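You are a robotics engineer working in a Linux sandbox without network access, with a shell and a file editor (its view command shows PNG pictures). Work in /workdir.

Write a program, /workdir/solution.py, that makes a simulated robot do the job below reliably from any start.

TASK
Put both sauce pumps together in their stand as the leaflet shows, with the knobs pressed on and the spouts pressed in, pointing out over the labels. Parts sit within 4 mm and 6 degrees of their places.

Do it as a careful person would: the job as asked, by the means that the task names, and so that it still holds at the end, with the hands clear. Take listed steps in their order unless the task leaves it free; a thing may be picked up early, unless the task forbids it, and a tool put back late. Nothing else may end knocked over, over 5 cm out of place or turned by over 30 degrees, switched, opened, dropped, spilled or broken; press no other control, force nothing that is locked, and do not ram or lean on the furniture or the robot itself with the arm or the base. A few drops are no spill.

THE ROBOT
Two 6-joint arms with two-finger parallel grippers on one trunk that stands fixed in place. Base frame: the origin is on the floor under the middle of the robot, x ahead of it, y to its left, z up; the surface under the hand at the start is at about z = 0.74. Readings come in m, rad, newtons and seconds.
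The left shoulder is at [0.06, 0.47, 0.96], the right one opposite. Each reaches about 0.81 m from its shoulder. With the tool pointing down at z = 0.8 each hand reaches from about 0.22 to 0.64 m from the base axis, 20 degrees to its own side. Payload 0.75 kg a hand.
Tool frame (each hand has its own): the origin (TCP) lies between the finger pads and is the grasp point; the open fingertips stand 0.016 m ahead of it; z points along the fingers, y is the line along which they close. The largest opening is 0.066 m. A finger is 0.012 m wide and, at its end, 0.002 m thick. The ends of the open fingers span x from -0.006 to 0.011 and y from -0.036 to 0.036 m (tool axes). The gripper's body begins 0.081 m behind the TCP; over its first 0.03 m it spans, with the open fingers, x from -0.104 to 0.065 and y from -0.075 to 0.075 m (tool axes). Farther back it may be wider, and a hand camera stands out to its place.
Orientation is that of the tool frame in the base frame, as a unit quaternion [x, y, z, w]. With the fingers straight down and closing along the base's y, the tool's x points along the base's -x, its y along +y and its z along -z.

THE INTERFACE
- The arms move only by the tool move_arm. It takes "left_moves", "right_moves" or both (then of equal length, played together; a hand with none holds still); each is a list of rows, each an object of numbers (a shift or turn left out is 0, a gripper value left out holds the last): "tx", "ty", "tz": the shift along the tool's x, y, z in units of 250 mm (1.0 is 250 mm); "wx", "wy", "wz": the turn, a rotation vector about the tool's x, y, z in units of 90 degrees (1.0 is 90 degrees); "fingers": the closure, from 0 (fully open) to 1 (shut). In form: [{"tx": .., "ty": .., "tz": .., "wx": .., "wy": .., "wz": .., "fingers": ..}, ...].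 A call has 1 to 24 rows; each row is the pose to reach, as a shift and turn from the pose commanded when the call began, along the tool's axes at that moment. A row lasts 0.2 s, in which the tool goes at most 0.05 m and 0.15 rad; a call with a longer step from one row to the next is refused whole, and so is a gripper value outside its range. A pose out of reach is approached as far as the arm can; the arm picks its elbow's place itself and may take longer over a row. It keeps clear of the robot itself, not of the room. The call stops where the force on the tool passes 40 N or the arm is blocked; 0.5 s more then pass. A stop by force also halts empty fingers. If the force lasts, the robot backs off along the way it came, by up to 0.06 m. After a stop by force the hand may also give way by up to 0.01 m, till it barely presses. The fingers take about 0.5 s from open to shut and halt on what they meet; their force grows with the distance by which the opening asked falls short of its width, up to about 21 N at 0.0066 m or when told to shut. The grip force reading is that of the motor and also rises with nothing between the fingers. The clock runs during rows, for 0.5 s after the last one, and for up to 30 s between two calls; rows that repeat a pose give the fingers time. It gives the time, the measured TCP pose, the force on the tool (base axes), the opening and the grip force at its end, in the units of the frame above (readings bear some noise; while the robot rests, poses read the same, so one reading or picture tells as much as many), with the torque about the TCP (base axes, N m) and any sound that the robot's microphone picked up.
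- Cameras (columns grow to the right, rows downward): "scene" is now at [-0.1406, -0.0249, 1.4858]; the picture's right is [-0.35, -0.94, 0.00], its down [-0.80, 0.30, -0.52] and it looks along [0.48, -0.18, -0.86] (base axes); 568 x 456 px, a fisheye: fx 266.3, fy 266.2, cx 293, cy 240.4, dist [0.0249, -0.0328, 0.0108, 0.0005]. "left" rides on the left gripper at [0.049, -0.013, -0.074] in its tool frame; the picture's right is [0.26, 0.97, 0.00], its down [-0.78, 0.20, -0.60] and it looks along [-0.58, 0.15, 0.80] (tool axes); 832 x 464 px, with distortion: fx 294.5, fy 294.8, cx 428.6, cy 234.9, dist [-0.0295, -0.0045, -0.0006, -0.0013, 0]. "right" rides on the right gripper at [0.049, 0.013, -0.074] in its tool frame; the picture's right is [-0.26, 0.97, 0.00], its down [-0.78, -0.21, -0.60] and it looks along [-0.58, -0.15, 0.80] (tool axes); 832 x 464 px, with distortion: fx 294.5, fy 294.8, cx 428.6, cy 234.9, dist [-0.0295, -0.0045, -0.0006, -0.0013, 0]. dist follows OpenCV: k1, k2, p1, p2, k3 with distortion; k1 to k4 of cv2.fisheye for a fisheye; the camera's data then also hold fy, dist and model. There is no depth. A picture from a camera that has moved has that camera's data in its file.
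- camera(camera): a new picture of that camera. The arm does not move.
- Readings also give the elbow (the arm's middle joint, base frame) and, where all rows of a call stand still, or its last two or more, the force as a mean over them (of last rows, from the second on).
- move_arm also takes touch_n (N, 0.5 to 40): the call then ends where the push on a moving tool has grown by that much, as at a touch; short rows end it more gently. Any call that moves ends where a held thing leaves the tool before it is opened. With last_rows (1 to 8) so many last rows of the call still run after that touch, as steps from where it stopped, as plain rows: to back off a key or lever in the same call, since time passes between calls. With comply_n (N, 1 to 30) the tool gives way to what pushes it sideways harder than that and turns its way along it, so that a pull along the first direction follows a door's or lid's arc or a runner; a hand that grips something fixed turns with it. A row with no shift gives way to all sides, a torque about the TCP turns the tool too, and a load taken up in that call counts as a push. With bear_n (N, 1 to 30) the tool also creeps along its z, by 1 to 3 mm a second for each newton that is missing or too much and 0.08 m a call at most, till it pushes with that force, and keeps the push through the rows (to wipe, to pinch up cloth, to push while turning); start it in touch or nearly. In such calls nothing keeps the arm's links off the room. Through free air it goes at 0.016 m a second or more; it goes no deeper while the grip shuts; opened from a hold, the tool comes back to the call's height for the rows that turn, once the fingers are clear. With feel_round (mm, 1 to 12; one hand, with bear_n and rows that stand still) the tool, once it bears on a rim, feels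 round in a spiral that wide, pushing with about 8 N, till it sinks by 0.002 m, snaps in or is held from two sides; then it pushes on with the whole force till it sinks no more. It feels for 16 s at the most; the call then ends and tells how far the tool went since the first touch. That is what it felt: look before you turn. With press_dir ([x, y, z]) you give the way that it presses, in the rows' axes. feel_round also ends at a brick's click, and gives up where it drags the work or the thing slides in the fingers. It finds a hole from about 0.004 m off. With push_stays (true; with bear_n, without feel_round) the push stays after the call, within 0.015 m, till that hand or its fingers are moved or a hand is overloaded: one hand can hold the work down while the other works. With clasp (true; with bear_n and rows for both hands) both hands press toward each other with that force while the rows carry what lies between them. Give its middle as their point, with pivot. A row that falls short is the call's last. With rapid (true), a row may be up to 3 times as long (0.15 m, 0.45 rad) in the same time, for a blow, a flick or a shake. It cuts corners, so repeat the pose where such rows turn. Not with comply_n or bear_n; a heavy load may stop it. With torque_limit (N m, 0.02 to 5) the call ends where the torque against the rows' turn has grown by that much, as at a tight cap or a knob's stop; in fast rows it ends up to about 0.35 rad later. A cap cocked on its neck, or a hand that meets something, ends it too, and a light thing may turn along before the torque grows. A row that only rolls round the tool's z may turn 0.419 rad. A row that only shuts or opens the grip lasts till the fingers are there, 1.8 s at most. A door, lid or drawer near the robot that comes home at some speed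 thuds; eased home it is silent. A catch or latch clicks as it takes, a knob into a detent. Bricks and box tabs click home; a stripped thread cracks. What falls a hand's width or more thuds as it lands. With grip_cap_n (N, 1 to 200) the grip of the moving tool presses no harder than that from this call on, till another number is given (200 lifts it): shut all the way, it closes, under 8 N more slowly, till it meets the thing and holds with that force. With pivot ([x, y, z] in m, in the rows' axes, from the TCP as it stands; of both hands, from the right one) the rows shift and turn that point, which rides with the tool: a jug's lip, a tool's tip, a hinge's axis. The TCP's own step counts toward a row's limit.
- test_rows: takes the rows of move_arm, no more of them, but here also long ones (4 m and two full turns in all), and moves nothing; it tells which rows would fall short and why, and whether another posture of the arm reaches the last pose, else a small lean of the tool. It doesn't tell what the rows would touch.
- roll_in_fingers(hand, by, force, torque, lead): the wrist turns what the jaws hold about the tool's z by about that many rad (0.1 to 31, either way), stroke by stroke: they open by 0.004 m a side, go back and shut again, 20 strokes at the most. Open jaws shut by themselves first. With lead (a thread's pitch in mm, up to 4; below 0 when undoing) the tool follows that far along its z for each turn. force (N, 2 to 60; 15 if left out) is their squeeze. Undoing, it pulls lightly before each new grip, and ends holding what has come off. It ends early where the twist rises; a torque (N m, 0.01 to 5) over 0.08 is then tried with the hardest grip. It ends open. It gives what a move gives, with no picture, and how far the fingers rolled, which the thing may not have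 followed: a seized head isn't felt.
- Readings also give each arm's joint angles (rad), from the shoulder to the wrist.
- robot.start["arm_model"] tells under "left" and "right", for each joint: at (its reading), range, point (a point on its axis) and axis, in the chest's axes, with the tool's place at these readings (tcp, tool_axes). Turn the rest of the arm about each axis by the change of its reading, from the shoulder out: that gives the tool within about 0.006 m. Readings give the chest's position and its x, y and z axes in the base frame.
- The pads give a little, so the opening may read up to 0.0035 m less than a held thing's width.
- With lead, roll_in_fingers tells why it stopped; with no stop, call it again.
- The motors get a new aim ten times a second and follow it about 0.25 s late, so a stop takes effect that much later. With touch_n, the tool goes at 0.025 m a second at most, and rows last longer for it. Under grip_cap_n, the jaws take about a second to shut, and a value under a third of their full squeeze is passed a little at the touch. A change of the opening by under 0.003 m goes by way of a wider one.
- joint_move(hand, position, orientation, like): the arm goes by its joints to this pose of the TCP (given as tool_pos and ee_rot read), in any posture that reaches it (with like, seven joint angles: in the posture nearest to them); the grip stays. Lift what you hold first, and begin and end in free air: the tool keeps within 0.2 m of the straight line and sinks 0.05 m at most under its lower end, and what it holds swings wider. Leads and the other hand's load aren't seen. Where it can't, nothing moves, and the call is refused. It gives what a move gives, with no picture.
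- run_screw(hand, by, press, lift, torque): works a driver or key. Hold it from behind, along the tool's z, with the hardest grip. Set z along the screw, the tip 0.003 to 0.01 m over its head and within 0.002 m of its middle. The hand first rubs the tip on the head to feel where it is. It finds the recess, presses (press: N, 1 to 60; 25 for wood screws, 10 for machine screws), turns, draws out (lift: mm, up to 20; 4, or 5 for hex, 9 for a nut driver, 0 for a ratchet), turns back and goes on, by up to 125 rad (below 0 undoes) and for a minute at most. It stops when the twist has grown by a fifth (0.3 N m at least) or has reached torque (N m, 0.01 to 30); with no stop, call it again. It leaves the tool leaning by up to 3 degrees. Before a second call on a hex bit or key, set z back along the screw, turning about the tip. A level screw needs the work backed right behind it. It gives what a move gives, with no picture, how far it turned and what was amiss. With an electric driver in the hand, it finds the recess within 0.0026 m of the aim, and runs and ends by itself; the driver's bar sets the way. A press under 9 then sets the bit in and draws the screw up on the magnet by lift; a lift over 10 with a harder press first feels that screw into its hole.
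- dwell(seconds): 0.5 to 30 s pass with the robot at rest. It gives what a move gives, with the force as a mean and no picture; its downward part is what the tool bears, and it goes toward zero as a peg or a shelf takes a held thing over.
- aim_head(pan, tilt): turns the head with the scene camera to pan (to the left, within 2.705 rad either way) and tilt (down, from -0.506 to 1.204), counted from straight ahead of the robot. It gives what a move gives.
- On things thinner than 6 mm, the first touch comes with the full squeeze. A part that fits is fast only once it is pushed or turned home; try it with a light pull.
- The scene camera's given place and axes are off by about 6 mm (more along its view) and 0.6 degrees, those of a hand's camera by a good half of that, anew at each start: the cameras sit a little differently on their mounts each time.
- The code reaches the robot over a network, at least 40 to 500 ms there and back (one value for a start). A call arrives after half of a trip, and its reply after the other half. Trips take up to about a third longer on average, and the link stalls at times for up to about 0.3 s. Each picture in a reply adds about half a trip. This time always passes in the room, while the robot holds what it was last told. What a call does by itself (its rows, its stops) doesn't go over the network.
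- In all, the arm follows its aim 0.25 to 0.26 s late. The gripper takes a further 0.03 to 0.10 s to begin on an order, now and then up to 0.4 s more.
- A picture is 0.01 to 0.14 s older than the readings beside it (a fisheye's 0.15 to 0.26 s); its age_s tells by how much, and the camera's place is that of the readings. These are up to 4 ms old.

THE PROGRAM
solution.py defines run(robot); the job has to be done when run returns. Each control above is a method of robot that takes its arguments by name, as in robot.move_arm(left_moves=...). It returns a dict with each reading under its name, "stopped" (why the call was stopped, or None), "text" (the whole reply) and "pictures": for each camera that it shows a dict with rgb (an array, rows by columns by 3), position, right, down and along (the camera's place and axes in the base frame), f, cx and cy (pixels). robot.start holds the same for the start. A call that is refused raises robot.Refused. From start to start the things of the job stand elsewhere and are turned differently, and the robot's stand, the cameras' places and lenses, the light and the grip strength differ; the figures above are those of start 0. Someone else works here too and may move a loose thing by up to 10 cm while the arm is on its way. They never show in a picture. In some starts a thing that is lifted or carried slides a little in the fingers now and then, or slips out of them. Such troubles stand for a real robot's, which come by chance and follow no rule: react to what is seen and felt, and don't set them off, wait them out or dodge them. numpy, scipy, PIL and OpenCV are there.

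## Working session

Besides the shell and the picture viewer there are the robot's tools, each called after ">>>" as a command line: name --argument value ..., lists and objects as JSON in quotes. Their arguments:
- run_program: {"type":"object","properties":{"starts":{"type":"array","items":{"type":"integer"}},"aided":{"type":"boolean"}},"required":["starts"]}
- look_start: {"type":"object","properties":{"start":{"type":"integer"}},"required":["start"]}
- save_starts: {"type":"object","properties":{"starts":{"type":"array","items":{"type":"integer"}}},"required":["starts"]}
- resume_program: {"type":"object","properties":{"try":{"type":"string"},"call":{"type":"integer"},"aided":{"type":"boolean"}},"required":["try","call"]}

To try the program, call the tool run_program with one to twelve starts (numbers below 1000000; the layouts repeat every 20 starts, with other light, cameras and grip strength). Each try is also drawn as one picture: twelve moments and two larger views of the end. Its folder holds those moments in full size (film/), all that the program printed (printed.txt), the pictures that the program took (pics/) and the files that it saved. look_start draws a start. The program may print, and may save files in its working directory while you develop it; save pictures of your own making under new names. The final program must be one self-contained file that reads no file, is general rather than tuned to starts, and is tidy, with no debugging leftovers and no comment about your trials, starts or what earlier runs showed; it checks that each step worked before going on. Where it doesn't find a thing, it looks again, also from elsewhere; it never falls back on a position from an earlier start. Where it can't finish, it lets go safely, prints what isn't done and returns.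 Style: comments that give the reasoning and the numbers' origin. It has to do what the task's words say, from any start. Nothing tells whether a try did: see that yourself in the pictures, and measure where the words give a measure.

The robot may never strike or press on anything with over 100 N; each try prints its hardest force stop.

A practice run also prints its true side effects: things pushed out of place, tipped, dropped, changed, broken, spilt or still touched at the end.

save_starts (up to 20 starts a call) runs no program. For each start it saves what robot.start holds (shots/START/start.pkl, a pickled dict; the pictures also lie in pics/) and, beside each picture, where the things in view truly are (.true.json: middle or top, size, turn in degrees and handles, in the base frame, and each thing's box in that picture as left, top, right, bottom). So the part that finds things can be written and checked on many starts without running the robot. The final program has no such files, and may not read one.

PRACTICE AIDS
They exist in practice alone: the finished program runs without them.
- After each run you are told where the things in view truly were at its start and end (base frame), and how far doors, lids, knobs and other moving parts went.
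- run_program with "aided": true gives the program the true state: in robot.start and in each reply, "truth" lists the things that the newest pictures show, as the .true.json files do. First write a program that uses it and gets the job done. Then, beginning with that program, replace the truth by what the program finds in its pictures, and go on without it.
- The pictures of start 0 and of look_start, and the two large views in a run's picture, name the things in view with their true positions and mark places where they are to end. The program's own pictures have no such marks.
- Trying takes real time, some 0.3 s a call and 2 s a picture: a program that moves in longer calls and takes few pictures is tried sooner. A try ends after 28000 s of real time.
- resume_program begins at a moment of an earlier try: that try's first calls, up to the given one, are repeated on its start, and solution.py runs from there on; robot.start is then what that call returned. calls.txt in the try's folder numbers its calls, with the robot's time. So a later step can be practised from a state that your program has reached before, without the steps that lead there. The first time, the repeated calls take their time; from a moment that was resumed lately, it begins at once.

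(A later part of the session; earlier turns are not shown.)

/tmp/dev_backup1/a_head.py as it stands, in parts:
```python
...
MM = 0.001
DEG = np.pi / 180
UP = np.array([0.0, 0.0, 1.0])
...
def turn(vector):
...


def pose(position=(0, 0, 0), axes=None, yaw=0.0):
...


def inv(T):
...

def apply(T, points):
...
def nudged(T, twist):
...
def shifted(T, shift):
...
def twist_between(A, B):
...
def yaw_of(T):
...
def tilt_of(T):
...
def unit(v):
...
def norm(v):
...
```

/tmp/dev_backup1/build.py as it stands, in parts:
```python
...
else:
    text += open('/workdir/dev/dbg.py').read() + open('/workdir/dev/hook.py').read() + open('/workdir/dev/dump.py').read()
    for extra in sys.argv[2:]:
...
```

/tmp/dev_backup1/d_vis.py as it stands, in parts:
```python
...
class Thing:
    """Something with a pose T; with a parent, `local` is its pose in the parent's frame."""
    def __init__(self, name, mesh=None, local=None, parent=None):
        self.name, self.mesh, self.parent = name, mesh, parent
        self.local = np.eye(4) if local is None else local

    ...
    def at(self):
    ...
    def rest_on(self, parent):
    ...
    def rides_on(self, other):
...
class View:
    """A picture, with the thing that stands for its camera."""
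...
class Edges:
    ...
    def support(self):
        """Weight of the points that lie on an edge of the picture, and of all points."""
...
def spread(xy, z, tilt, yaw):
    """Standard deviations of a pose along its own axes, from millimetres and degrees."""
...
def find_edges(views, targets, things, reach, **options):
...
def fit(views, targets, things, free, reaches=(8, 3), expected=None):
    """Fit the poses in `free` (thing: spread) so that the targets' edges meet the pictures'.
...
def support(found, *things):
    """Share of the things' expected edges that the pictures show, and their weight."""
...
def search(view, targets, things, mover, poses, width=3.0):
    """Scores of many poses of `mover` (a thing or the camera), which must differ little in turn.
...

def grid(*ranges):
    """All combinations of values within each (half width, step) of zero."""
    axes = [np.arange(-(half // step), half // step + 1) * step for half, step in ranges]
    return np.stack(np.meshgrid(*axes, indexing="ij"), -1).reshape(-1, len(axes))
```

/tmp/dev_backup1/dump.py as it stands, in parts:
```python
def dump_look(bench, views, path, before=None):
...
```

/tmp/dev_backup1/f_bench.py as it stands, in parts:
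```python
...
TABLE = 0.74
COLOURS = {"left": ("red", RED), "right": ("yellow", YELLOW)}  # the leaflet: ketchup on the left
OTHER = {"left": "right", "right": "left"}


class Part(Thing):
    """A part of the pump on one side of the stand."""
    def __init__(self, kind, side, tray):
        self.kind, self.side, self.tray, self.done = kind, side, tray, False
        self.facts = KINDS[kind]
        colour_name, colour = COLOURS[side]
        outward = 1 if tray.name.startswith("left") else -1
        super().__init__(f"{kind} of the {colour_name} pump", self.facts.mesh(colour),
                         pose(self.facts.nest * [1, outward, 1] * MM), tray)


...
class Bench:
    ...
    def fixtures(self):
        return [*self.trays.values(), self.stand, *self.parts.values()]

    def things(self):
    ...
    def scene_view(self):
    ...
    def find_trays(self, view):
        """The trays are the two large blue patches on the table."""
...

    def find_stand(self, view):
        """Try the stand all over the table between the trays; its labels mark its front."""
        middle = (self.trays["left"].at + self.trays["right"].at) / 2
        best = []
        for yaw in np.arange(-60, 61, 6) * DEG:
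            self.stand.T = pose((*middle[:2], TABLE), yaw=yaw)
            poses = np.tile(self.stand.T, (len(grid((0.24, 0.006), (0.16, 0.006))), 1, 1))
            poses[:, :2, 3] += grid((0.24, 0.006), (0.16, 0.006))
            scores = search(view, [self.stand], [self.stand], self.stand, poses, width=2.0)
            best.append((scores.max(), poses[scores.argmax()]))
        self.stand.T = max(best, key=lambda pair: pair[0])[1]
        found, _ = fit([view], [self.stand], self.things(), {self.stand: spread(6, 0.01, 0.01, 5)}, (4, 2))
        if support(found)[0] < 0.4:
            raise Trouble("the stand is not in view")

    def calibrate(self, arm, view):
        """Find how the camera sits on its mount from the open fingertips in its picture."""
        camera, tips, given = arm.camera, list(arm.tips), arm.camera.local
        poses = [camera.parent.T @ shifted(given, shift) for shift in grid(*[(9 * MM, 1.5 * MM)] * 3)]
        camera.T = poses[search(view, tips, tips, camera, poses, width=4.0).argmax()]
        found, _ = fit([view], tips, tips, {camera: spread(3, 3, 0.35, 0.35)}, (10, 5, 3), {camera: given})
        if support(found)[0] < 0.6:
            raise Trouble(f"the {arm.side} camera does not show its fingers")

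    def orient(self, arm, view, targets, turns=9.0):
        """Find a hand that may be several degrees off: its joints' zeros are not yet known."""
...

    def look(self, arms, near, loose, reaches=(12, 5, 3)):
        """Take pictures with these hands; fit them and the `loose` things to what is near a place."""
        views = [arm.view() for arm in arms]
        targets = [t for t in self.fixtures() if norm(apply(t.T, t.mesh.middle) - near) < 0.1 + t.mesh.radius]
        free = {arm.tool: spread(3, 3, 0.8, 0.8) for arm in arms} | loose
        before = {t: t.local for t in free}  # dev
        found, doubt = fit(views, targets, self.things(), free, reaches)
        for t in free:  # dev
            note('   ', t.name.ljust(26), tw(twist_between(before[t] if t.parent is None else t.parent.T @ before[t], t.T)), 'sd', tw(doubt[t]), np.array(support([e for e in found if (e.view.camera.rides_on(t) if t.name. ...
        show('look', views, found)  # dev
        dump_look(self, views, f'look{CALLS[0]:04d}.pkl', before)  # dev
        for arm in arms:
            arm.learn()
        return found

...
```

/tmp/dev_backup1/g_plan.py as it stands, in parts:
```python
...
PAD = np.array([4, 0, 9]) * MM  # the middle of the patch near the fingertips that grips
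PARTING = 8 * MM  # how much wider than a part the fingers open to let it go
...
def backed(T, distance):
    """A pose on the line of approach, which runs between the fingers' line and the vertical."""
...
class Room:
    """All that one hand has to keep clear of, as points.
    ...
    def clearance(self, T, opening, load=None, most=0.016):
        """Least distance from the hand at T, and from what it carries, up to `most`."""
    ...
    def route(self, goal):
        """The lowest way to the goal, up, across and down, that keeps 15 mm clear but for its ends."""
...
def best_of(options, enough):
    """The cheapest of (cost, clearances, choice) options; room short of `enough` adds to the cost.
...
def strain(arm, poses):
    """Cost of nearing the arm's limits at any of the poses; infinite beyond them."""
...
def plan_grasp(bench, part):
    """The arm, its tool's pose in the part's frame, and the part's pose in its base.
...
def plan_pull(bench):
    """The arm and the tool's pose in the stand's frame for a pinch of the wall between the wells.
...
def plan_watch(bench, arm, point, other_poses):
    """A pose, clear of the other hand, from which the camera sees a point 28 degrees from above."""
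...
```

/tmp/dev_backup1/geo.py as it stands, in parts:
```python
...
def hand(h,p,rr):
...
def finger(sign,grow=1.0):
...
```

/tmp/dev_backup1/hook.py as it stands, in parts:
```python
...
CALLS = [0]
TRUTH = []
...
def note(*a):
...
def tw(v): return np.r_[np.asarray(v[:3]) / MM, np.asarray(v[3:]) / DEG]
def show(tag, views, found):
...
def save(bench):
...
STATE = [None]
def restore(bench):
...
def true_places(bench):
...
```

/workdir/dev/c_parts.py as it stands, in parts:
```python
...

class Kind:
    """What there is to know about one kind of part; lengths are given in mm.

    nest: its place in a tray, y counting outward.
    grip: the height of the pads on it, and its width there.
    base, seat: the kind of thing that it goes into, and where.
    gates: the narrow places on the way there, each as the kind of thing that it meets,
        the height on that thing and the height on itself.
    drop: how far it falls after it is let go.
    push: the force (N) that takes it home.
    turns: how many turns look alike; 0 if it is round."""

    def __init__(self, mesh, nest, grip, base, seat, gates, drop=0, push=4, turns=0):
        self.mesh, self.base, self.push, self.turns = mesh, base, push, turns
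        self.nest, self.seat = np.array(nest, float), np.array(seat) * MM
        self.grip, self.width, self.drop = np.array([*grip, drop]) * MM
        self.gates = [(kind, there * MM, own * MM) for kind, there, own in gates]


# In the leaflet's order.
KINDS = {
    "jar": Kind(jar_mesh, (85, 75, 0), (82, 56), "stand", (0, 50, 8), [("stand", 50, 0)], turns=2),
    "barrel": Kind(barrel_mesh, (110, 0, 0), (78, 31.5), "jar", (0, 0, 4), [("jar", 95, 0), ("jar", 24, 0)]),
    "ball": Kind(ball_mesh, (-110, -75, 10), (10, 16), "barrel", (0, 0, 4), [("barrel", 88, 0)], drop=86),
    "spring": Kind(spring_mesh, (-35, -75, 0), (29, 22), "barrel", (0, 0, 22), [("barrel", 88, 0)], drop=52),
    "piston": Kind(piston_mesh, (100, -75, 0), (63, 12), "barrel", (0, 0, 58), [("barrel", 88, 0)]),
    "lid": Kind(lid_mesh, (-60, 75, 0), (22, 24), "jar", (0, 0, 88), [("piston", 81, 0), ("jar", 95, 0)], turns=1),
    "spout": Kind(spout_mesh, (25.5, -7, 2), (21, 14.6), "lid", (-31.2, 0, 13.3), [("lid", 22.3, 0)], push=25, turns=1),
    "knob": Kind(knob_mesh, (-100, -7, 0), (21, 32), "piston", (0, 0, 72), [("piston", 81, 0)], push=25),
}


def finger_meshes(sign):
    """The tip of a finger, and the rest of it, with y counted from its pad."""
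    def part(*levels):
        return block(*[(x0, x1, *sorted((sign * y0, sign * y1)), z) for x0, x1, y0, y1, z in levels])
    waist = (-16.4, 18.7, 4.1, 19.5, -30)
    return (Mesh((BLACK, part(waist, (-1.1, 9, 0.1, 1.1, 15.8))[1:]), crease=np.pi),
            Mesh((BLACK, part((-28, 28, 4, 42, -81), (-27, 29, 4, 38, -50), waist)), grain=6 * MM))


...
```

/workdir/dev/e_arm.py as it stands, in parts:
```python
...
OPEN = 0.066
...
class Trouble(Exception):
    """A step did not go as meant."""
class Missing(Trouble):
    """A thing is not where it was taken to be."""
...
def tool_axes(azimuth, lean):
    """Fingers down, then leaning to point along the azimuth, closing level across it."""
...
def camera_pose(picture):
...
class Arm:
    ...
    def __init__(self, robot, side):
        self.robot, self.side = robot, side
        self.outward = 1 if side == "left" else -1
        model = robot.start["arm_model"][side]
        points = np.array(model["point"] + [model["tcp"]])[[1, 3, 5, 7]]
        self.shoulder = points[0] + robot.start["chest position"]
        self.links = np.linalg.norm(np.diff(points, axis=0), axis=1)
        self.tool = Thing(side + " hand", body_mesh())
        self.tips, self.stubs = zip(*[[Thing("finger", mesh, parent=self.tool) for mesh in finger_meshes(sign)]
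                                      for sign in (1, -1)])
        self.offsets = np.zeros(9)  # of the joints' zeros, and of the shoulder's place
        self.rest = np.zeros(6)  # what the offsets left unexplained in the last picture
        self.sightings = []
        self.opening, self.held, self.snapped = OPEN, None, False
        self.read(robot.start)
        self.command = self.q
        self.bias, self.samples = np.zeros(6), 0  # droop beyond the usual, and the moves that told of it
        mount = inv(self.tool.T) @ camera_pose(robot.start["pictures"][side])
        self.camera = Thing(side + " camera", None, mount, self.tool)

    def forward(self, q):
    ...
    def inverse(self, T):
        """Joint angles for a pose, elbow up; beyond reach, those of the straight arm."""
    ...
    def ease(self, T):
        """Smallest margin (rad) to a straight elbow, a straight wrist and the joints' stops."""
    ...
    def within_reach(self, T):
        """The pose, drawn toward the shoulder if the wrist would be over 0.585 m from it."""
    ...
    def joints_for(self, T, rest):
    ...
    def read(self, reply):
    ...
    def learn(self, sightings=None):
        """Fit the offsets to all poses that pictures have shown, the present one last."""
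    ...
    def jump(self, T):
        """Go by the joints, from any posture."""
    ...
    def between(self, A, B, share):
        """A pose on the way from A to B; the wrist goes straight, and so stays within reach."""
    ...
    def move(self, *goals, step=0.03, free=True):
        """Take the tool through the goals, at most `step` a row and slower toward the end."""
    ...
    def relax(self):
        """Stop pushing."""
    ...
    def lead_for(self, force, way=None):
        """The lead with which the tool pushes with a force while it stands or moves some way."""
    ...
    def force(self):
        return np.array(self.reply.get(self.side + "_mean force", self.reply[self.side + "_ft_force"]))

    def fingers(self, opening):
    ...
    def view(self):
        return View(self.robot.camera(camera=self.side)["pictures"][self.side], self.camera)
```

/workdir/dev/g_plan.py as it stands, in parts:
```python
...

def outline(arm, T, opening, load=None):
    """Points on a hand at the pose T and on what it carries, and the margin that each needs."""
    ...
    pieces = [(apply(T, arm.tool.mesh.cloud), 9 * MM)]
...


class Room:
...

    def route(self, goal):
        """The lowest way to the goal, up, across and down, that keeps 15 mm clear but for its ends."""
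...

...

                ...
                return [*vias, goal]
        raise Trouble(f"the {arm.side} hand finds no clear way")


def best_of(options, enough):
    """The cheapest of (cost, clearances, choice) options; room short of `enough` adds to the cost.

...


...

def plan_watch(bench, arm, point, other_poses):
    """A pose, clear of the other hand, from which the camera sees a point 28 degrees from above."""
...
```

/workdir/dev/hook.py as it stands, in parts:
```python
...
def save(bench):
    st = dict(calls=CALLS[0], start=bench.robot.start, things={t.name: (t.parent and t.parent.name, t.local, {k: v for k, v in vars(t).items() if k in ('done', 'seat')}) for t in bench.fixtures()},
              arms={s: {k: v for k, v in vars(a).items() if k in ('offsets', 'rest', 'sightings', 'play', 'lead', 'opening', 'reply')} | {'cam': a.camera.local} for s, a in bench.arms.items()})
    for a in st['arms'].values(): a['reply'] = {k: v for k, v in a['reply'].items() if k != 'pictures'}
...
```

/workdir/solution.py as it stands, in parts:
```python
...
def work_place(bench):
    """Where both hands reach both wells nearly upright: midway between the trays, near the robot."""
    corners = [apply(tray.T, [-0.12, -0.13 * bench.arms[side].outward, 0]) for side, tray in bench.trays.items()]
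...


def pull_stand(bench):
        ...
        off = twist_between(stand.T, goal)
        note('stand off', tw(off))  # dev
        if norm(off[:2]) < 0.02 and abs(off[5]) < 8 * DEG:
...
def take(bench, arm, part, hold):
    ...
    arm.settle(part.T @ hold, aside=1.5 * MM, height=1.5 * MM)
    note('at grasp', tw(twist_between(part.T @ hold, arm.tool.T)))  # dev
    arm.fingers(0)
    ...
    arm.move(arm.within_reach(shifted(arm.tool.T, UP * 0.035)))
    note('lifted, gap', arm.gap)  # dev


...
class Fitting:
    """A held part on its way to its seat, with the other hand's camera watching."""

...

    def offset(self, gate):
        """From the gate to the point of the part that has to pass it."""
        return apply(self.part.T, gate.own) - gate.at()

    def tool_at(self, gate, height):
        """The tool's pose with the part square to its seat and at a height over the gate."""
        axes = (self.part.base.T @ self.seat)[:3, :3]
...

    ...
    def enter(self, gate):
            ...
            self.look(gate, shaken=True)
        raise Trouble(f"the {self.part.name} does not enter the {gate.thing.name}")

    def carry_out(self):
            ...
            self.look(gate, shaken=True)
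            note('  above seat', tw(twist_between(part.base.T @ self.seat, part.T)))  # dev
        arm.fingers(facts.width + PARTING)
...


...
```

```bash
cd /workdir; python - <<'E'
p='/workdir/dev/c_parts.py'; s=open(p).read()
a=s.index('class Kind:'); b=s.index('def finger_meshes')
s=s[:a]+'''class Kind:
    """What there is to know about one kind of part; lengths are given in mm.

    nest: its place in a tray, y counting outward.
    grip: the height of the pads on it, and its width there.
    base, seat: the kind of thing that it goes into, and where.
    gates: the narrow places on the way there, each as the kind of thing that it meets,
        the height on that thing and the height on itself.
    drop: how far it has to fall, as the fingers do not fit into the barrel.
    snaps: whether it is pressed home.
    turns: how many turns look alike; 0 if it is round.
    lies: the ways in which it can lie on its side, as rotation vectors in degrees."""

    def __init__(self, mesh, nest, grip, base, seat, gates, drop=0, snaps=False, turns=0, lies=((0, 90, 0),)):
        self.mesh, self.base, self.snaps, self.turns = mesh, base, snaps, turns
        self.nest, self.seat = np.array(nest, float), np.array(seat) * MM
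        self.grip, self.width, self.drop = np.array([*grip, drop]) * MM
        self.gates = [(kind, there * MM, own * MM) for kind, there, own in gates]
        self.lies = [turn(np.array(vector) * DEG) for vector in lies]


# In the leaflet's order.
KINDS = {
    "jar": Kind(jar_mesh, (85, 75, 0), (82, 56), "stand", (0, 50, 8), [("stand", 50, 0)], turns=2),
    "barrel": Kind(barrel_mesh, (110, 0, 0), (78, 31.5), "jar", (0, 0, 4), [("jar", 95, 0), ("jar", 24, 0)]),
    "ball": Kind(ball_mesh, (-110, -75, 10), (10, 16), "barrel", (0, 0, 4), [("barrel", 88, 0)], drop=86, lies=()),
    "spring": Kind(spring_mesh, (-35, -75, 0), (29, 22), "barrel", (0, 0, 22), [("barrel", 88, 0)], drop=52),
    "piston": Kind(piston_mesh, (100, -75, 0), (63, 12), "barrel", (0, 0, 58), [("barrel", 88, 0)],
                   lies=[(0, 96.5, 0)]),
    "lid": Kind(lid_mesh, (-60, 75, 0), (22, 24), "jar", (0, 0, 88), [("piston", 81, 0), ("jar", 95, 0)],
                turns=1, lies=()),
    "spout": Kind(spout_mesh, (25.5, -7, 2), (21, 14.6), "lid", (-31.2, 0, 13.3), [("lid", 22.3, 0)],
                  snaps=True, turns=1, lies=[(94, 0, 0), (-94, 0, 0)]),
    "knob": Kind(knob_mesh, (-100, -7, 0), (21, 32), "piston", (0, 0, 72), [("piston", 81, 0)], snaps=True),
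}


'''+s[b:]
open(p,'w').write(s)

p='/workdir/dev/d_vis.py'; s=open(p).read()
s=s.replace('''        self.name, self.mesh, self.parent = name, mesh, parent
''','''        self.name, self.mesh, self.parent, self.lost = name, mesh, parent, False
''')
s=s.replace('''def grid(*ranges):''','''def all_shifted(T, shifts):
    poses = np.tile(T, (len(shifts), 1, 1))
    poses[:, :3, 3] += shifts
    return poses


def grid(*ranges):''')
open(p,'w').write(s)

p='/workdir/dev/e_arm.py'; s=open(p).read()
s=s.replace('''        return View(self.robot.camera(camera=self.side)["pictures"][self.side], self.camera)
''','''        return View(self.robot.camera(camera=self.side)["pictures"][self.side], self.camera)

    def leave_behind(self, view):
        """Give a picture a hand of its own, which stays where it was taken; return that hand."""
        tool = Thing("tool", None, self.tool.T)
        view.camera = Thing("camera", None, self.camera.local, tool)
        view.hand = [Thing("finger", finger.mesh, finger.local, tool) for finger in self.tips + self.stubs]
        return tool
''')
open(p,'w').write(s)

p='/workdir/dev/f_bench.py'; s=open(p).read()
s=s.replace('''OTHER = {"left": "right", "right": "left"}
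''','''OTHER = {"left": "right", "right": "left"}
SHOWN = 0.3  # the least share of its edges that a thing shows where it truly is
LEVEL = spread(1, 0.01, 0.01, 1)  # a thing that stands where it was last seen
''')
s=s.replace('''        self.kind, self.side, self.tray, self.done = kind, side, tray, False
''','''        self.kind, self.side, self.tray, self.done = kind, side, tray, False
        self.doubt = LEVEL
''')
s=s.replace('''        return [*self.trays.values(), self.stand, *self.parts.values()]
''','''        return [t for t in (*self.trays.values(), self.stand, *self.parts.values()) if t is self.stand or not t.lost]
''')
a=s.index('    def find_stand(self'); b=s.index('    def calibrate(')
s=s[:a]+'''    def hunt(self, views, thing, trials, shifts, doubt, width=3.0):
        """Try a thing at each of some poses with each of some shifts; keep the best if it shows."""
        last, ranked, fits = thing.T, [], []
        others = [t for t in self.things() if not t.rides_on(thing)]
        targets = [thing] + [t for t in self.fixtures() if t.rides_on(thing) and t is not thing]
        floors = list(self.trays.values())
        middles = cKDTree([apply(t.T, t.mesh.middle) for t in others if t not in floors])
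        for T in trials:
            thing.T, poses = T, all_shifted(T, shifts)
            scores = sum(search(view, targets, targets + floors, thing, poses, width) for view in views)
            # The other pump's parts look the same.
            scores[middles.query(apply(T, thing.mesh.middle) + shifts)[0] < 8 * MM] = -1
            ranked.append((scores.max(), poses[scores.argmax()]))
        for _, T in sorted(ranked, key=lambda pair: -pair[0])[:8]:
            thing.T = T
            found, _ = fit(views, targets, targets + others, {thing: doubt}, (round(2 * width), 3))
            share, weight = support(found)
            fits.append((share * weight / (weight + 10), thing.T))  # a few edges may match by chance
        share, T = max(fits, key=lambda pair: pair[0])
        note('hunt', thing.name, len(trials), 'trials', np.array([f[0] for f in fits]), T[:3, 3] * 1000, np.degrees([tilt_of(T), yaw_of(T)]))  # dev
        thing.T = T  # dev
        show('hunt', views, find_edges(views, targets, targets + others, 3))  # dev
        thing.T = T if share > 0.4 else last
        return share > 0.4

    def find_stand(self, view):
        """Try the stand all over the table between the trays; its labels mark its front."""
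        middle = (self.trays["left"].at + self.trays["right"].at) / 2
        trials = [pose((*middle[:2], TABLE), yaw=yaw) for yaw in np.arange(-60, 61, 6) * DEG]
        return self.hunt([view], self.stand, trials, grid((0.24, 0.006), (0.2, 0.006), (0, 1)),
                         spread(6, 0.01, 0.01, 5), width=2.0)

'''+s[b:]
a=s.index('    def look(self'); 
s=s[:a]+'''    def look(self, arms, near, loose, needed, reaches=(12, 5, 3)):
        """Take pictures with these hands; fit them and the `loose` things to what is near a place.

        Nothing is learnt from pictures that do not show the `needed` things where they should be."""
        self.views = [arm.view() for arm in arms]
        targets = [t for t in self.fixtures() if norm(apply(t.T, t.mesh.middle) - near) < 0.1 + t.mesh.radius]
        free = {arm.tool: spread(3, 3, 0.8, 0.8) for arm in arms} | loose
        before = {thing: thing.local for thing in free}
        found, doubt = fit(self.views, targets, self.things(), free, reaches)
        for t in free:  # dev
            note('   ', t.name.ljust(26), tw(twist_between(before[t] if t.parent is None else t.parent.T @ before[t], t.T)), 'sd', tw(doubt[t]), np.array(support([e for e in found if (e.view.camera.rides_on(t) if t.name.endswith('hand') else e.thing is t or e.thing.parent is t and t.mesh is None)])))  # dev
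        note('    needed', *[f'{t.name} {np.array(support(found, t))}' for t in needed])  # dev
        show('look', self.views, found)  # dev
        dump_look(self, self.views, f'look{CALLS[0]:04d}.pkl', before)  # dev
        for thing in needed:
            if support(found, thing)[0] < SHOWN:
                for moved, local in before.items():
                    moved.local = local
                raise Missing(thing)
        for arm in arms:
            arm.learn()

    def survey(self, aside):
        """Find trays and stand from the head, then closely with the hands, which also places these.

        `aside` (m) shifts all points of view."""
        for arm in self.arms.values():
            arm.jump(pose(arm.shoulder + [0.28, 0, 0.04], tool_axes(0, 0)))
        # From the head, the middle of the table lies 0.85 rad below level.
        self.robot.aim_head(pan=5 * aside, tilt=0.85)
        scene = self.scene_view()
        self.find_trays(scene)
        trays = list(self.trays.values())
        fit([scene], trays + list(self.parts.values()), [t for t in self.things() if t is not self.stand],
            {tray: spread(10, 0.01, 0.01, 5) for tray in trays}, (6, 3))
        if not self.find_stand(scene):
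            raise Trouble("the stand is not in view")

        views, sightings = [], {side: [] for side in self.arms}
        for side, arm in self.arms.items():
            tray = self.trays[side]
            own = [tray] + [part for part in self.parts.values() if part.tray is tray]
            arm.move(pose((*(tray.at[:2] - [0.12, aside]), 0.98), tool_axes(0, 0)))
            view = arm.view()
            self.calibrate(arm, view)
            found = self.orient(arm, view, own)
            for over_stand in (False, True):
                if over_stand:
                    place = (0.38 + aside, self.stand.at[1] + 0.1 * arm.outward, 0.96)
                    arm.move(pose(place, tool_axes(-0.3 * arm.outward, 0.1)))
                    view = arm.view()
                    found = self.orient(arm, view, self.fixtures(), turns=3.0)
                note('survey', side, np.array(support(found)), np.array(support(found, self.stand)))  # dev
                if support(found)[0] < 0.35:
                    raise Trouble(f"the {side} camera does not show the trays")
                arm.learn()
                views.append(view)
                sightings[side].append((arm.q, arm.leave_behind(view)))
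            arm.move(pose((0.36, tray.at[1], 0.99), tool_axes(0, 0)))
        free = {view.camera.parent: spread(8, 8, 2, 2) for view in views} | {scene.camera: spread(8, 8, 0.6, 0.6)}
        free |= {thing: spread(8, 0.01, 0.01, 2) for thing in trays + [self.stand]}
        found, _ = fit(views + [scene], self.fixtures(), self.fixtures(), free, (8, 4, 3))
        for side, arm in self.arms.items():
            arm.learn([(q, tool.T) for q, tool in sightings[side]])
            arm.rest = np.zeros(6)
            arm.read(arm.reply)
        show('survey', views + [scene], found)  # dev
'''
s=s.replace('''        camera, tips, given = arm.camera, list(arm.tips), arm.camera.local
''','''        camera, tips, given = arm.camera, list(arm.tips), arm.mount
''')
open(p,'w').write(s)
p='/workdir/dev/e_arm.py'; s=open(p).read()
s=s.replace('''        mount = inv(self.tool.T) @ camera_pose(robot.start["pictures"][side])
        self.camera = Thing(side + " camera", None, mount, self.tool)
''','''        self.mount = inv(self.tool.T) @ camera_pose(robot.start["pictures"][side])
        self.camera = Thing(side + " camera", None, self.mount, self.tool)
''')
open(p,'w').write(s)

p='/workdir/dev/g_plan.py'; s=open(p).read()
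a=s.index('    def route(self, goal):'); b=s.index('def best_of(')
s=s[:a]+'''    def route(self, goal, margin):
        """The lowest way to the goal, up, across and down, that keeps a margin but for its ends."""
        arm, start = self.arm, self.arm.tool.T
        ends = [(T[:3, 3], self.clearance(T, arm.gap, arm.held) - 1.5 * MM) for T in (start, goal)]

        def clear(T):
            need = min(margin, *[gap + 0.1 * norm(T[:3, 3] - at) for at, gap in ends])
            return arm.ease(T) > -0.15 and self.clearance(T, arm.gap, arm.held) > need

        def raised(T, height, outward):
            return arm.within_reach(shifted(T, [0, outward * arm.outward, height - T[2, 3]]))

        top = max(start[2, 3], goal[2, 3])
        heights = np.arange(top, max(top, 1.0) + 0.08, 0.025)
        # To get round the other hand, the way may bend toward the arm's own side.
        for vias in [[]] + [[raised(T, height, outward) for T in (start, goal)]
                            for outward in (0, 0.05) for height in heights]:
            poses = [arm.between(A, B, share) for A, B in zip([start, *vias], [*vias, goal])
                     for share in np.linspace(0, 1, int(span(A, B) / 0.012) + 2)]
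            if all(map(clear, poses[2::4] + poses[::4] + poses[1::2])):  # a few all along the way first
                return [*vias, goal]
        return None


'''+s[b:]
a=s.index('def plan_watch(')
s=s[:a]+'''def plan_watch(bench, arm, point, slope, distance, other_poses=None):
    """The cost and the pose of a hand whose camera sees a point from a slope, clear of the other hand."""
    room, options = Room(bench, arm, other_poses), []
    toward = np.arctan2(*(point - arm.shoulder)[1::-1])
    for aside, lean, farther in grid((180 * DEG, 11.99 * DEG), (5 * DEG, 4.99 * DEG), (0.06, 0.0149)):
        # The point lies best between the fingers, 22 degrees off their line.
        axes = tool_axes(toward + aside, 68 * DEG - slope + lean)
        camera = point + turn(UP * (toward + aside)) @ [-np.cos(slope), 0, np.sin(slope)] * (distance + farther)
        T = pose(camera - axes @ arm.camera.local[:3, 3], axes)
        options.append((5 * farther + 0.2 * abs(aside) + strain(arm, [T]),
                        lambda T=T: room.clearance(T, OPEN, most=0.04) - 0.015, T))
    return best_of(options, 0.025)
'''
s=s.replace('''def outline(arm''','''def span(A, B):
    """About how far the farthest part of a hand goes between two poses."""
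    return norm(twist_between(A, B) * [1, 1, 1, 0.15, 0.15, 0.15])


def outline(arm''')
open(p,'w').write(s)
E
cat > dev/h_work.py <<'E'
# ---------------------------------------------------------------------------
# Getting about, and finding things again.
# ---------------------------------------------------------------------------

def travel(bench, arm, goal):
    """Go to a pose by a clear way; if there is none, the other hand makes room."""
    other = bench.other(arm)
    for margin in (15 * MM, 8 * MM, 8 * MM):
        way = Room(bench, arm).route(goal, margin)
        if way is not None:
            return arm.move(*way)
        if margin < 15 * MM and other.held is None:
            note('making room')  # dev
            way = Room(bench, other).route(parking(other), 5 * MM)
            if way is not None:
                other.move(*way)
    raise Trouble(f"the {arm.side} hand finds no clear way")


def parking(arm):
    return pose(arm.shoulder + [0.3, -0.15 * arm.outward, 0.04], tool_axes(0, 0))


def watch(bench, arms, point, slope=28 * DEG, distance=0.3, other_poses=None):
    """Send the best placed of these hands where its camera sees a point; return that arm."""
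    _, goal, arm = min((plan_watch(bench, arm, point, slope, distance, other_poses) + (arm,) for arm in arms),
                       key=lambda plan: plan[0])
    if goal is None:
        raise Trouble("no hand finds a place to watch from")
    if span(arm.tool.T, goal) > 0.015:
        travel(bench, arm, goal)
    if arm.opening < OPEN:
        arm.fingers(OPEN)
    return arm


def watch_both(bench, point):
    """Both hands see a point from the side; the nearer one backs off first."""
    arms = sorted(bench.arms.values(), key=lambda arm: norm(arm.tool.at - point))
    for arm in arms:
        watch(bench, [arm], point)
    return arms


def idle(bench):
    return [arm for arm in bench.arms.values() if arm.held is None]


def find_stand(bench):
    """Find the stand after it has moved: from the head, else with a hand from above."""
    stand = bench.stand
    for arm in idle(bench):
        travel(bench, arm, parking(arm))
    for arm in [None] + idle(bench):
        if arm is not None:
            watch(bench, [arm], stand.at, 55 * DEG, 0.36)
        if bench.find_stand(bench.scene_view() if arm is None else arm.view()):
            # The head's picture is coarse, and a hand's shows only a part of the table well.
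            arm = watch(bench, idle(bench), stand.at + UP * 0.05, 55 * DEG)
            trials = [stand.T @ pose(yaw=yaw) for yaw in np.arange(-6, 7, 3) * DEG]
            if bench.hunt([arm.view()], stand, trials, grid((0.03, 0.003), (0.03, 0.003), (0, 1)), spread(3, 0.01, 0.01, 3)):
                return True
    return False


def floor_height(bench, point):
    """The trays' floors lie 4 mm above the table."""
    inside = [(np.abs(apply(inv(tray.T), point) - tray.mesh.middle)[:2] < [0.162, 0.132]).all()
              for tray in bench.trays.values()]
    return TABLE + 4 * MM * any(inside)


def resting(bench, part, point, lying):
    """The poses in which a part can stand or lie with its middle over a point of the table or a tray."""
    poses = []
    for axes in part.facts.lies if lying else [np.eye(3)]:
        low = (part.mesh.corners @ axes[2]).min()
        for yaw in np.arange(0, 360, 15 if lying or part.facts.turns else 360) * DEG:
            turned = turn(UP * yaw) @ axes
            poses.append(pose([*(point - turned @ part.mesh.middle)[:2], floor_height(bench, point) - low], turned))
    return poses


def find_part(bench, part):
    """Find a part that has slipped or been moved: near where it was, then all over the table."""
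    last = apply(part.T, part.mesh.middle) * [1, 1, 0] + UP * TABLE
    middle = (bench.trays["left"].at + bench.trays["right"].at) / 2
    part.rest_on(None)
    for centre, reach in [(last, 0), (last, 0.12), (part.tray.at, 0.16), (middle, 0.16),
                          (2 * middle - part.tray.at, 0.16), (middle - [0.15, 0, 0], 0.16)]:
        for slope in (65 * DEG, 45 * DEG):
            arm = watch(bench, idle(bench), centre + UP * 0.02, slope, 0.24 + 0.6 * reach)
            bench.look([arm], centre, {}, [])
            # Within a tile of 80 mm, a part shows much the same edges.
            tiles = centre + grid((reach, 0.0799), (reach, 0.0799), (0, 1))
            for lying in (False, True):
                trials = [T for tile in tiles for T in resting(bench, part, tile, lying)]
                if trials and bench.hunt(bench.views, part, trials, grid((0.044, 0.002), (0.044, 0.002), (0, 1)),
                                         spread(2, 1.5, 3, 6)):
                    part.doubt = spread(2, 1, 2, 3)
                    return True
    return False


def find_in_fingers(bench, part):
    """Find a held part that has slid along the pads or swung about the line between them."""
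    grip = part.parent
    trials = [grip.T @ pose(axes=turn([0, swing, 0])) @ part.local for swing in np.arange(-24, 25, 4) * DEG]
    shifts = grid((0.016, 0.001), (0, 1), (0.02, 0.001)) @ grip.T[:3, :3].T
    return bench.hunt(bench.views, part, trials, shifts, spread(1.5, 1.5, 3, 3))


def recover(bench):
    """After a mishap: stop pushing, take empty hands away and find what has gone missing."""
    for arm in bench.arms.values():
        if arm.held is not None and arm.held.lost:
            arm.held.lost = not find_in_fingers(bench, arm.held)
        arm.relax()
        if arm.held is None and Room(bench, arm).clearance(arm.tool.T, arm.gap) < 10 * MM:
            arm.move(arm.within_reach(shifted(arm.tool.T, UP * 0.04)))
    if bench.stand.lost:
        bench.stand.lost = not find_stand(bench)
    for part in bench.parts.values():
        if part.lost and all(arm.held is not part for arm in bench.arms.values()):
            part.lost = not find_part(bench, part)
    for thing in (bench.stand, *bench.parts.values()):
        if thing.lost:
            raise Trouble(f"the {thing.name} is not to be found")


def persist(bench, step, *arguments):
    """Do a step; after a mishap, take stock and do it again from where things then are."""
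    for attempt in range(6):
        try:
            if attempt:
                recover(bench)
            return step(bench, *arguments)
        except Trouble as trouble:
            note('TROUBLE', attempt, trouble)  # dev
            note(traceback.format_exc(-3)); truth_now(bench)  # dev
            last = trouble
            if isinstance(trouble, Missing):
                trouble.thing.lost = True
    raise last


# ---------------------------------------------------------------------------
# The stand.
# ---------------------------------------------------------------------------

def work_place(bench):
    """Where both hands reach both wells nearly upright: midway between the trays, near the robot."""
    corners = [apply(tray.T, [-0.12, -0.13 * bench.arms[side].outward, 0]) for side, tray in bench.trays.items()]
    return pose((0.40, (corners[0][1] + corners[1][1]) / 2, TABLE))


def drag(bench, arm, goal):
    """Slide the pinched stand over the table.

    It slides at about 17 N, and at 13 N with some of its weight taken off.
    Each step keeps the lead that the last one needed."""
    stand, lead = bench.stand, None
    most = np.array([0.02, 0.008, 0, 0, 0, 5 * DEG])
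    for _ in range(25):
        off = twist_between(stand.T, goal)
        if norm(off[:2]) < 8 * MM and abs(off[5]) < 3 * DEG:
            break
        step = np.clip(off, -most, most)
        lead = arm.lead_for(11 * unit(step[:3]) + 6 * UP, step) if lead is None else arm.lead()
        lead[0] = np.clip(lead[0], -0.1, 0.1)  # from 0.13 rad on, the arm counts as blocked
        arm.aim([arm.joints_for(nudged(stand.T, step) @ inv(stand.local), arm.rest) + lead] * 2)
        note('  pull', tw(twist_between(stand.T, goal)), arm.reply[arm.side + '_ft_force'], arm.lead() * 1000)  # dev


def pull_stand(bench):
    """Draw the stand to the work place by the wall between its wells."""
    stand, goal = bench.stand, work_place(bench)
    off = twist_between(stand.T, goal)
    note('stand off', tw(off))  # dev
    if norm(off[:2]) < 0.02 and abs(off[5]) < 8 * DEG:
        return
    arm, hold = plan_pull(bench)
    travel(bench, arm, arm.within_reach(backed(stand.T @ hold, 0.08)))
    bench.look([arm], stand.at, {stand: 3 * LEVEL}, [stand])
    arm.move(shifted(stand.T @ hold, UP * 0.03))
    bench.look([arm], stand.at, {}, [stand])
    arm.reach(stand.T @ hold, aside=3 * MM, height=3 * MM)
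    arm.fingers(0)
    note('gap', arm.gap)  # dev
    stand.rest_on(arm.tool)
    try:
        if abs(arm.gap - 42 * MM) > 6 * MM:
            raise Missing(stand)
        drag(bench, arm, goal)
    finally:
        arm.relax()
        stand.rest_on(None)
        stand.T = pose((*stand.at[:2], TABLE), yaw=yaw_of(stand.T))
        arm.fingers(OPEN)
        arm.move(shifted(arm.tool.T, UP * 0.04))
    arms = watch_both(bench, stand.at + UP * 0.11)
    bench.look(arms, stand.at, {stand: spread(10, 0.01, 0.01, 5)}, [stand], (24, 12, 5, 3))
    off = twist_between(stand.T, goal)
    if norm(off[:2]) > 0.02 or abs(off[5]) > 8 * DEG:
        raise Trouble("the stand is not at the work place")


# ---------------------------------------------------------------------------
# The parts.
# ---------------------------------------------------------------------------

def take(bench, arm, part, hold):
    """Pick a part up, and lift it clear of its nest."""
    travel(bench, arm, arm.within_reach(backed(part.T @ hold, 0.06)))
    bench.look([arm], part.at, {part: part.doubt}, [part])
    arm.opening = min(OPEN, part.facts.width + PARTING + 6 * MM)
    arm.move(arm.within_reach(backed(part.T @ hold, 0.02)))
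    bench.look([arm], part.at, {part: part.doubt}, [part])
    arm.reach(part.T @ hold, aside=2 * MM, height=1.5 * MM)
    note('at grasp', tw(twist_between(part.T @ hold, arm.tool.T)))  # dev
    arm.fingers(0)
    note('gap', arm.gap, 'moved', tw(twist_between(part.T @ hold, arm.tool.T)))  # dev
    # The pads give, so the opening reads about 1 mm less than the part is wide.
    if abs(arm.gap - part.facts.width + 1 * MM) > 3 * MM:
        arm.fingers(max(arm.gap, part.facts.width) + PARTING)
        raise Missing(part)
    rise = 0.035
    if part.parent is part.base:
        rise = max(rise, part.gates[0].rise() + 0.02)
    part.rest_on(Thing("grip", None, pose(PAD), arm.tool))
    # The fingers have centred the part between them.
    off = apply(inv(arm.tool.T) @ part.T, UP * part.facts.grip)[1]
    part.local = shifted(part.local, [0, -off, 0])
    arm.held = part
    arm.move(arm.within_reach(shifted(arm.tool.T, UP * rise)), free=False)
    note('lifted, gap', arm.gap)  # dev


def let_go(arm, parent):
    """Open the fingers a little and draw them off upward."""
    part, arm.held = arm.held, None
    part.rest_on(parent)
    arm.fingers(part.facts.width + PARTING)
    arm.move(arm.within_reach(shifted(arm.tool.T, UP * 0.04)))


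# How far a thing may have shifted in its seat since it was last seen.
SETTLING = {"jar": spread(0.7, 0.3, 0.2, 0.7), "barrel": spread(0.7, 0.3, 0.4, 0.01),
            "piston": spread(0.5, 0.7, 1.5, 0.01), "lid": spread(0.6, 0.5, 0.3, 0.7)}
# A held part mostly slides along the pads and swings about the line between them.
SLIDING = np.array([2 * MM, 0.8 * MM, 2 * MM, 1 * DEG, 3 * DEG, 1 * DEG])


class Fitting:
    """A held part on its way to its seat, with the other hand's camera watching."""

    def __init__(self, bench, arm):
        self.bench, self.arm, self.part = bench, arm, arm.held

    def offset(self, gate):
        """From the gate to the point of the part that has to pass it."""
        return apply(self.part.T, gate.own) - gate.at()

    def tool_at(self, gate, height):
        """The tool's pose with the part square to its seat and at a height over the gate."""
        axes = (self.part.base.T @ self.part.seat)[:3, :3]
        return pose(gate.at() + axes[:, 2] * height - axes @ gate.own, axes) @ inv(self.part.T) @ self.arm.tool.T

    def look(self, gate):
        bench, part = self.bench, self.part
        loose = {thing: SETTLING[thing.kind] for thing in (part.base, gate.thing) if thing is not bench.stand}
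        loose[part.parent] = SLIDING
        bench.look([self.arm, bench.other(self.arm)], gate.at(), loose, [bench.stand, part, gate.thing], (16, 7, 3))
        if not part.facts.turns:
            part.seat = pose(part.seat[:3, 3], yaw=yaw_of(inv(part.base.T) @ part.T))
        note('  seen', self.offset(gate) * 1000, tw(twist_between(part.base.T @ part.seat, part.T))[3:], 'pad', apply(inv(part.T) @ self.arm.tool.T, PAD) * 1000)  # dev

    def lower(self, gate, height, step):
        """Go down to a height over the gate, step by step, unless something is in the way."""
        aim = self.offset(gate)[2]
        while aim > height:
            aim = max(height, aim - step)
            self.arm.move(self.tool_at(gate, aim), step=0.01, free=False)
            note('  down', round(aim * 1000, 1), self.offset(gate) * 1000, self.arm.force())  # dev
            # The arm gives by about a millimetre for each newton.
            if self.offset(gate)[2] - aim > 4 * MM and self.arm.force()[2] > 3:
                break

    def press(self):
        """Push harder and harder till the part snaps home, as it does at 10 to 18 N."""
        arm = self.arm
        for force in range(7, 27, 3):
            if arm.snapped:
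                break
            arm.aim([arm.q + arm.lead_for(-UP * force)] * 3)
            note('  press', force, self.offset(self.part.gates[-1]) * 1000, arm.force())  # dev

    def enter(self, gate):
        """Take the part through a gate, and from the last one on to its seat.

        Where it lands on the rim, it is drawn back and lined up again."""
        arm, facts, last = self.arm, self.part.facts, gate is self.part.gates[-1]
        depth = gate.rise() - facts.drop if last else 9 * MM
        for _ in range(6):
            if self.offset(gate)[2] > -3 * MM or facts.snaps:
                arm.move(self.tool_at(gate, 7 * MM), step=0.015, free=False)
                self.look(gate)
            # A part that stays in the fingers to the end is set down with about 2 N.
            self.lower(gate, -min(depth + 2 * MM * (not facts.drop), 9 * MM), 7 * MM)
            if self.offset(gate)[2] < -3 * MM and not arm.snapped:
                self.lower(gate, -depth - 2 * MM * (last and not facts.drop), 0.012)
            if facts.snaps and self.offset(gate)[2] < -1.5 * MM:
                self.press()
            arm.relax()
            self.look(gate)
            off = self.offset(gate)
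            if facts.snaps:
                if arm.snapped:
                    return
            elif off[2] + depth < (2 * MM if last and not facts.drop else 4 * MM) and norm(off[:2]) < 3 * MM:
                return
        raise Trouble(f"the {self.part.name} does not enter the {gate.thing.name}")

    def carry_out(self):
        bench, arm, part, first = self.bench, self.arm, self.part, self.part.gates[0]
        travel(bench, arm, self.tool_at(first, 0.025))
        self.look(first)
        arm.snapped = False
        for gate in part.gates:
            self.enter(gate)
        note('  above seat', tw(twist_between(part.base.T @ part.seat, part.T)))  # dev
        let_go(arm, part.base)
        part.local = part.seat


def well(bench, part):
    """The middle of the mouth of the jar that a part goes into."""
    return apply(bench.stand.T, bench.parts["jar", part.side].seat[:3, 3]) + UP * 0.1


def misplaced(part):
    """Whether a part is off its seat by more than the task's 4 mm and 6 degrees, less a margin."""
    off = twist_between(part.seat, part.local)
    return norm(off[:3]) > 3 * MM or norm(off[3:] * [1, 1, part.facts.turns > 0]) > 5 * DEG


def inspect(bench, part):
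    """See that a part sits in its place: from the side, or down the barrel if it is hidden in it."""
    if part.facts.drop:
        mouth = part.gates[0].at()
        arm = watch(bench, idle(bench), mouth, 90 * DEG, 0.18, other_poses=[])
        bench.look([arm], mouth, {part: spread(1, 1, 0.01, 90)}, [bench.stand, part.base])
        return
    arms = watch_both(bench, well(bench, part))
    part.doubt = spread(1.5, 2, 2, 2 if part.facts.turns else 0.01)
    bench.look(arms, well(bench, part), {part: part.doubt}, [bench.stand, part])
    note('  placed', tw(twist_between(part.seat, part.local)))  # dev
    if misplaced(part):
        raise Trouble(f"the {part.name} does not sit right")


def assemble(bench, part):
    """Bring a part from where it is to its place."""
    note('=====', part.name)  # dev
    arm = next((arm for arm in bench.arms.values() if arm.held is part), None)
    if arm is None and (part.parent is not part.base or misplaced(part)):
        arm, hold, part.seat = plan_grasp(bench, part)
        note('plan', arm.side, 'lean', np.degrees(np.arccos(-hold[2, 2])).round(), arm.inverse(part.T @ hold), arm.inverse(part.base.T @ part.seat @ hold))  # dev
    elif arm is not None:
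        hold = inv(part.T) @ arm.tool.T
    if arm is not None:
        seated = part.base.T @ part.seat @ hold
        rises = np.linspace(part.facts.drop, part.gates[0].rise() + 0.05, 4)
        watch(bench, [bench.other(arm)], well(bench, part),
              other_poses=[arm.tool.T] + [shifted(seated, UP * rise) for rise in rises])
        if arm.held is None:
            take(bench, arm, part, hold)
        Fitting(bench, arm).carry_out()
    inspect(bench, part)
    truth_now(bench)  # dev
    part.done = True
    save(bench)  # dev


def run(robot):
    bench = Bench(robot)
    restore(bench)  # dev
    if STATE[0] is None: bench.survey(0); persist(bench, pull_stand)  # dev
    #final bench.survey(0)
    #final persist(bench, pull_stand)
    save(bench)  # dev
    for part in bench.parts.values():
        if not part.done:
            persist(bench, assemble, part)
E
python - <<'E'
p='/workdir/dev/hook.py'; s=open(p).read()
s=s.replace("('done', 'seat')","('done', 'seat', 'doubt', 'lost')").replace("('offsets', 'rest', 'sightings', 'play', 'lead', 'opening', 'reply')","('offsets', 'rest', 'sightings', 'command', 'bias', 'samples', 'opening', 'reply')")
s+='''
def truth_now(bench):
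    note('  truth', true_places(bench))
    if TRUTH: note('  all', '; '.join(f"{t['name'].replace('pump ', '')} {np.round(np.array(t['centre']) * 1000).astype(int)} t{t.get('tilt')}" for t in TRUTH[0] if 'centre' in t and (t.get('tilt') or 0) > 2))
'''
open(p,'w').write(s)
E
python dev/build.py dev; cat /tmp/dry.py | head -40
```

```text
1692 lines
import pickle,time,json,glob,sys
for f in sorted(glob.glob('/workdir/dev/[a-g]_*.py')): exec(open(f).read())
np.set_printoptions(precision=2, suppress=True, linewidth=220)
class R: pass
def bench(i):
    r=R(); r.start=pickle.load(open(f'/workdir/shots/{i}/start.pkl','rb')); b=Bench(r)
    t={x['name']:x for x in json.load(open(f'/workdir/shots/{i}/pics/000_scene.true.json'))['things']}
    for s,n in(('left','red jar'),('right','yellow jar')):
        J=pose((*t[n]['centre'][:2],0.744),yaw=(t[n]['yaw']+90)*DEG); b.trays[s].T=J@inv(b.parts['jar',s].local)
    b.stand.T=pose((*t['pump stand']['centre'][:2],0.74),yaw=(t['pump stand']['yaw']+90)*DEG)
    return b
def al(T): return 'az %4.0f lean %2.0f'%(np.arctan2(-T[0,1],T[1,1])/DEG,np.arccos(-T[2,2])/DEG)
if __name__=='__main__':
  for i in range(20):
    t0=time.time(); b=bench(i); t1=time.time(); c=plan_pull(b)
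    print(i,b.stand.at,round(yaw_of(b.stand.T)/DEG),c and (c[0].side,al(c[1]),c[1][:3,3]*1000),'%.1f %.1f'%(t1-t0,time.time()-t1))
  for i in (0,5):
    b=bench(i); b.stand.T=pose((0.40,-0.04,0.74))
    for k,part in b.parts.items():
        t0=time.time()
        try:
            arm,hold,seat=plan_grasp(b,part)
            P=part.T@hold; L=shifted(part.base.T@seat@hold,UP*(part.facts.release-part.facts.seat[2])); room=Room(b,arm)
            print(part.name.ljust(28),arm.side,al(P),'%.2f %.1f'%(arm.ease(P),1000*room.clearance(P,min(OPEN,part.facts.width+0.014))),'->',al(L),'%.2f %.1f'%(arm.ease(L),1000*room.clearance(L,min(OPEN,part.facts.width+0.008))),'%.1fs'%(time.time()-t0))
        except Trouble as e: print(e); seat=part.seat
        part.parent=part.base; part.local=seat
```

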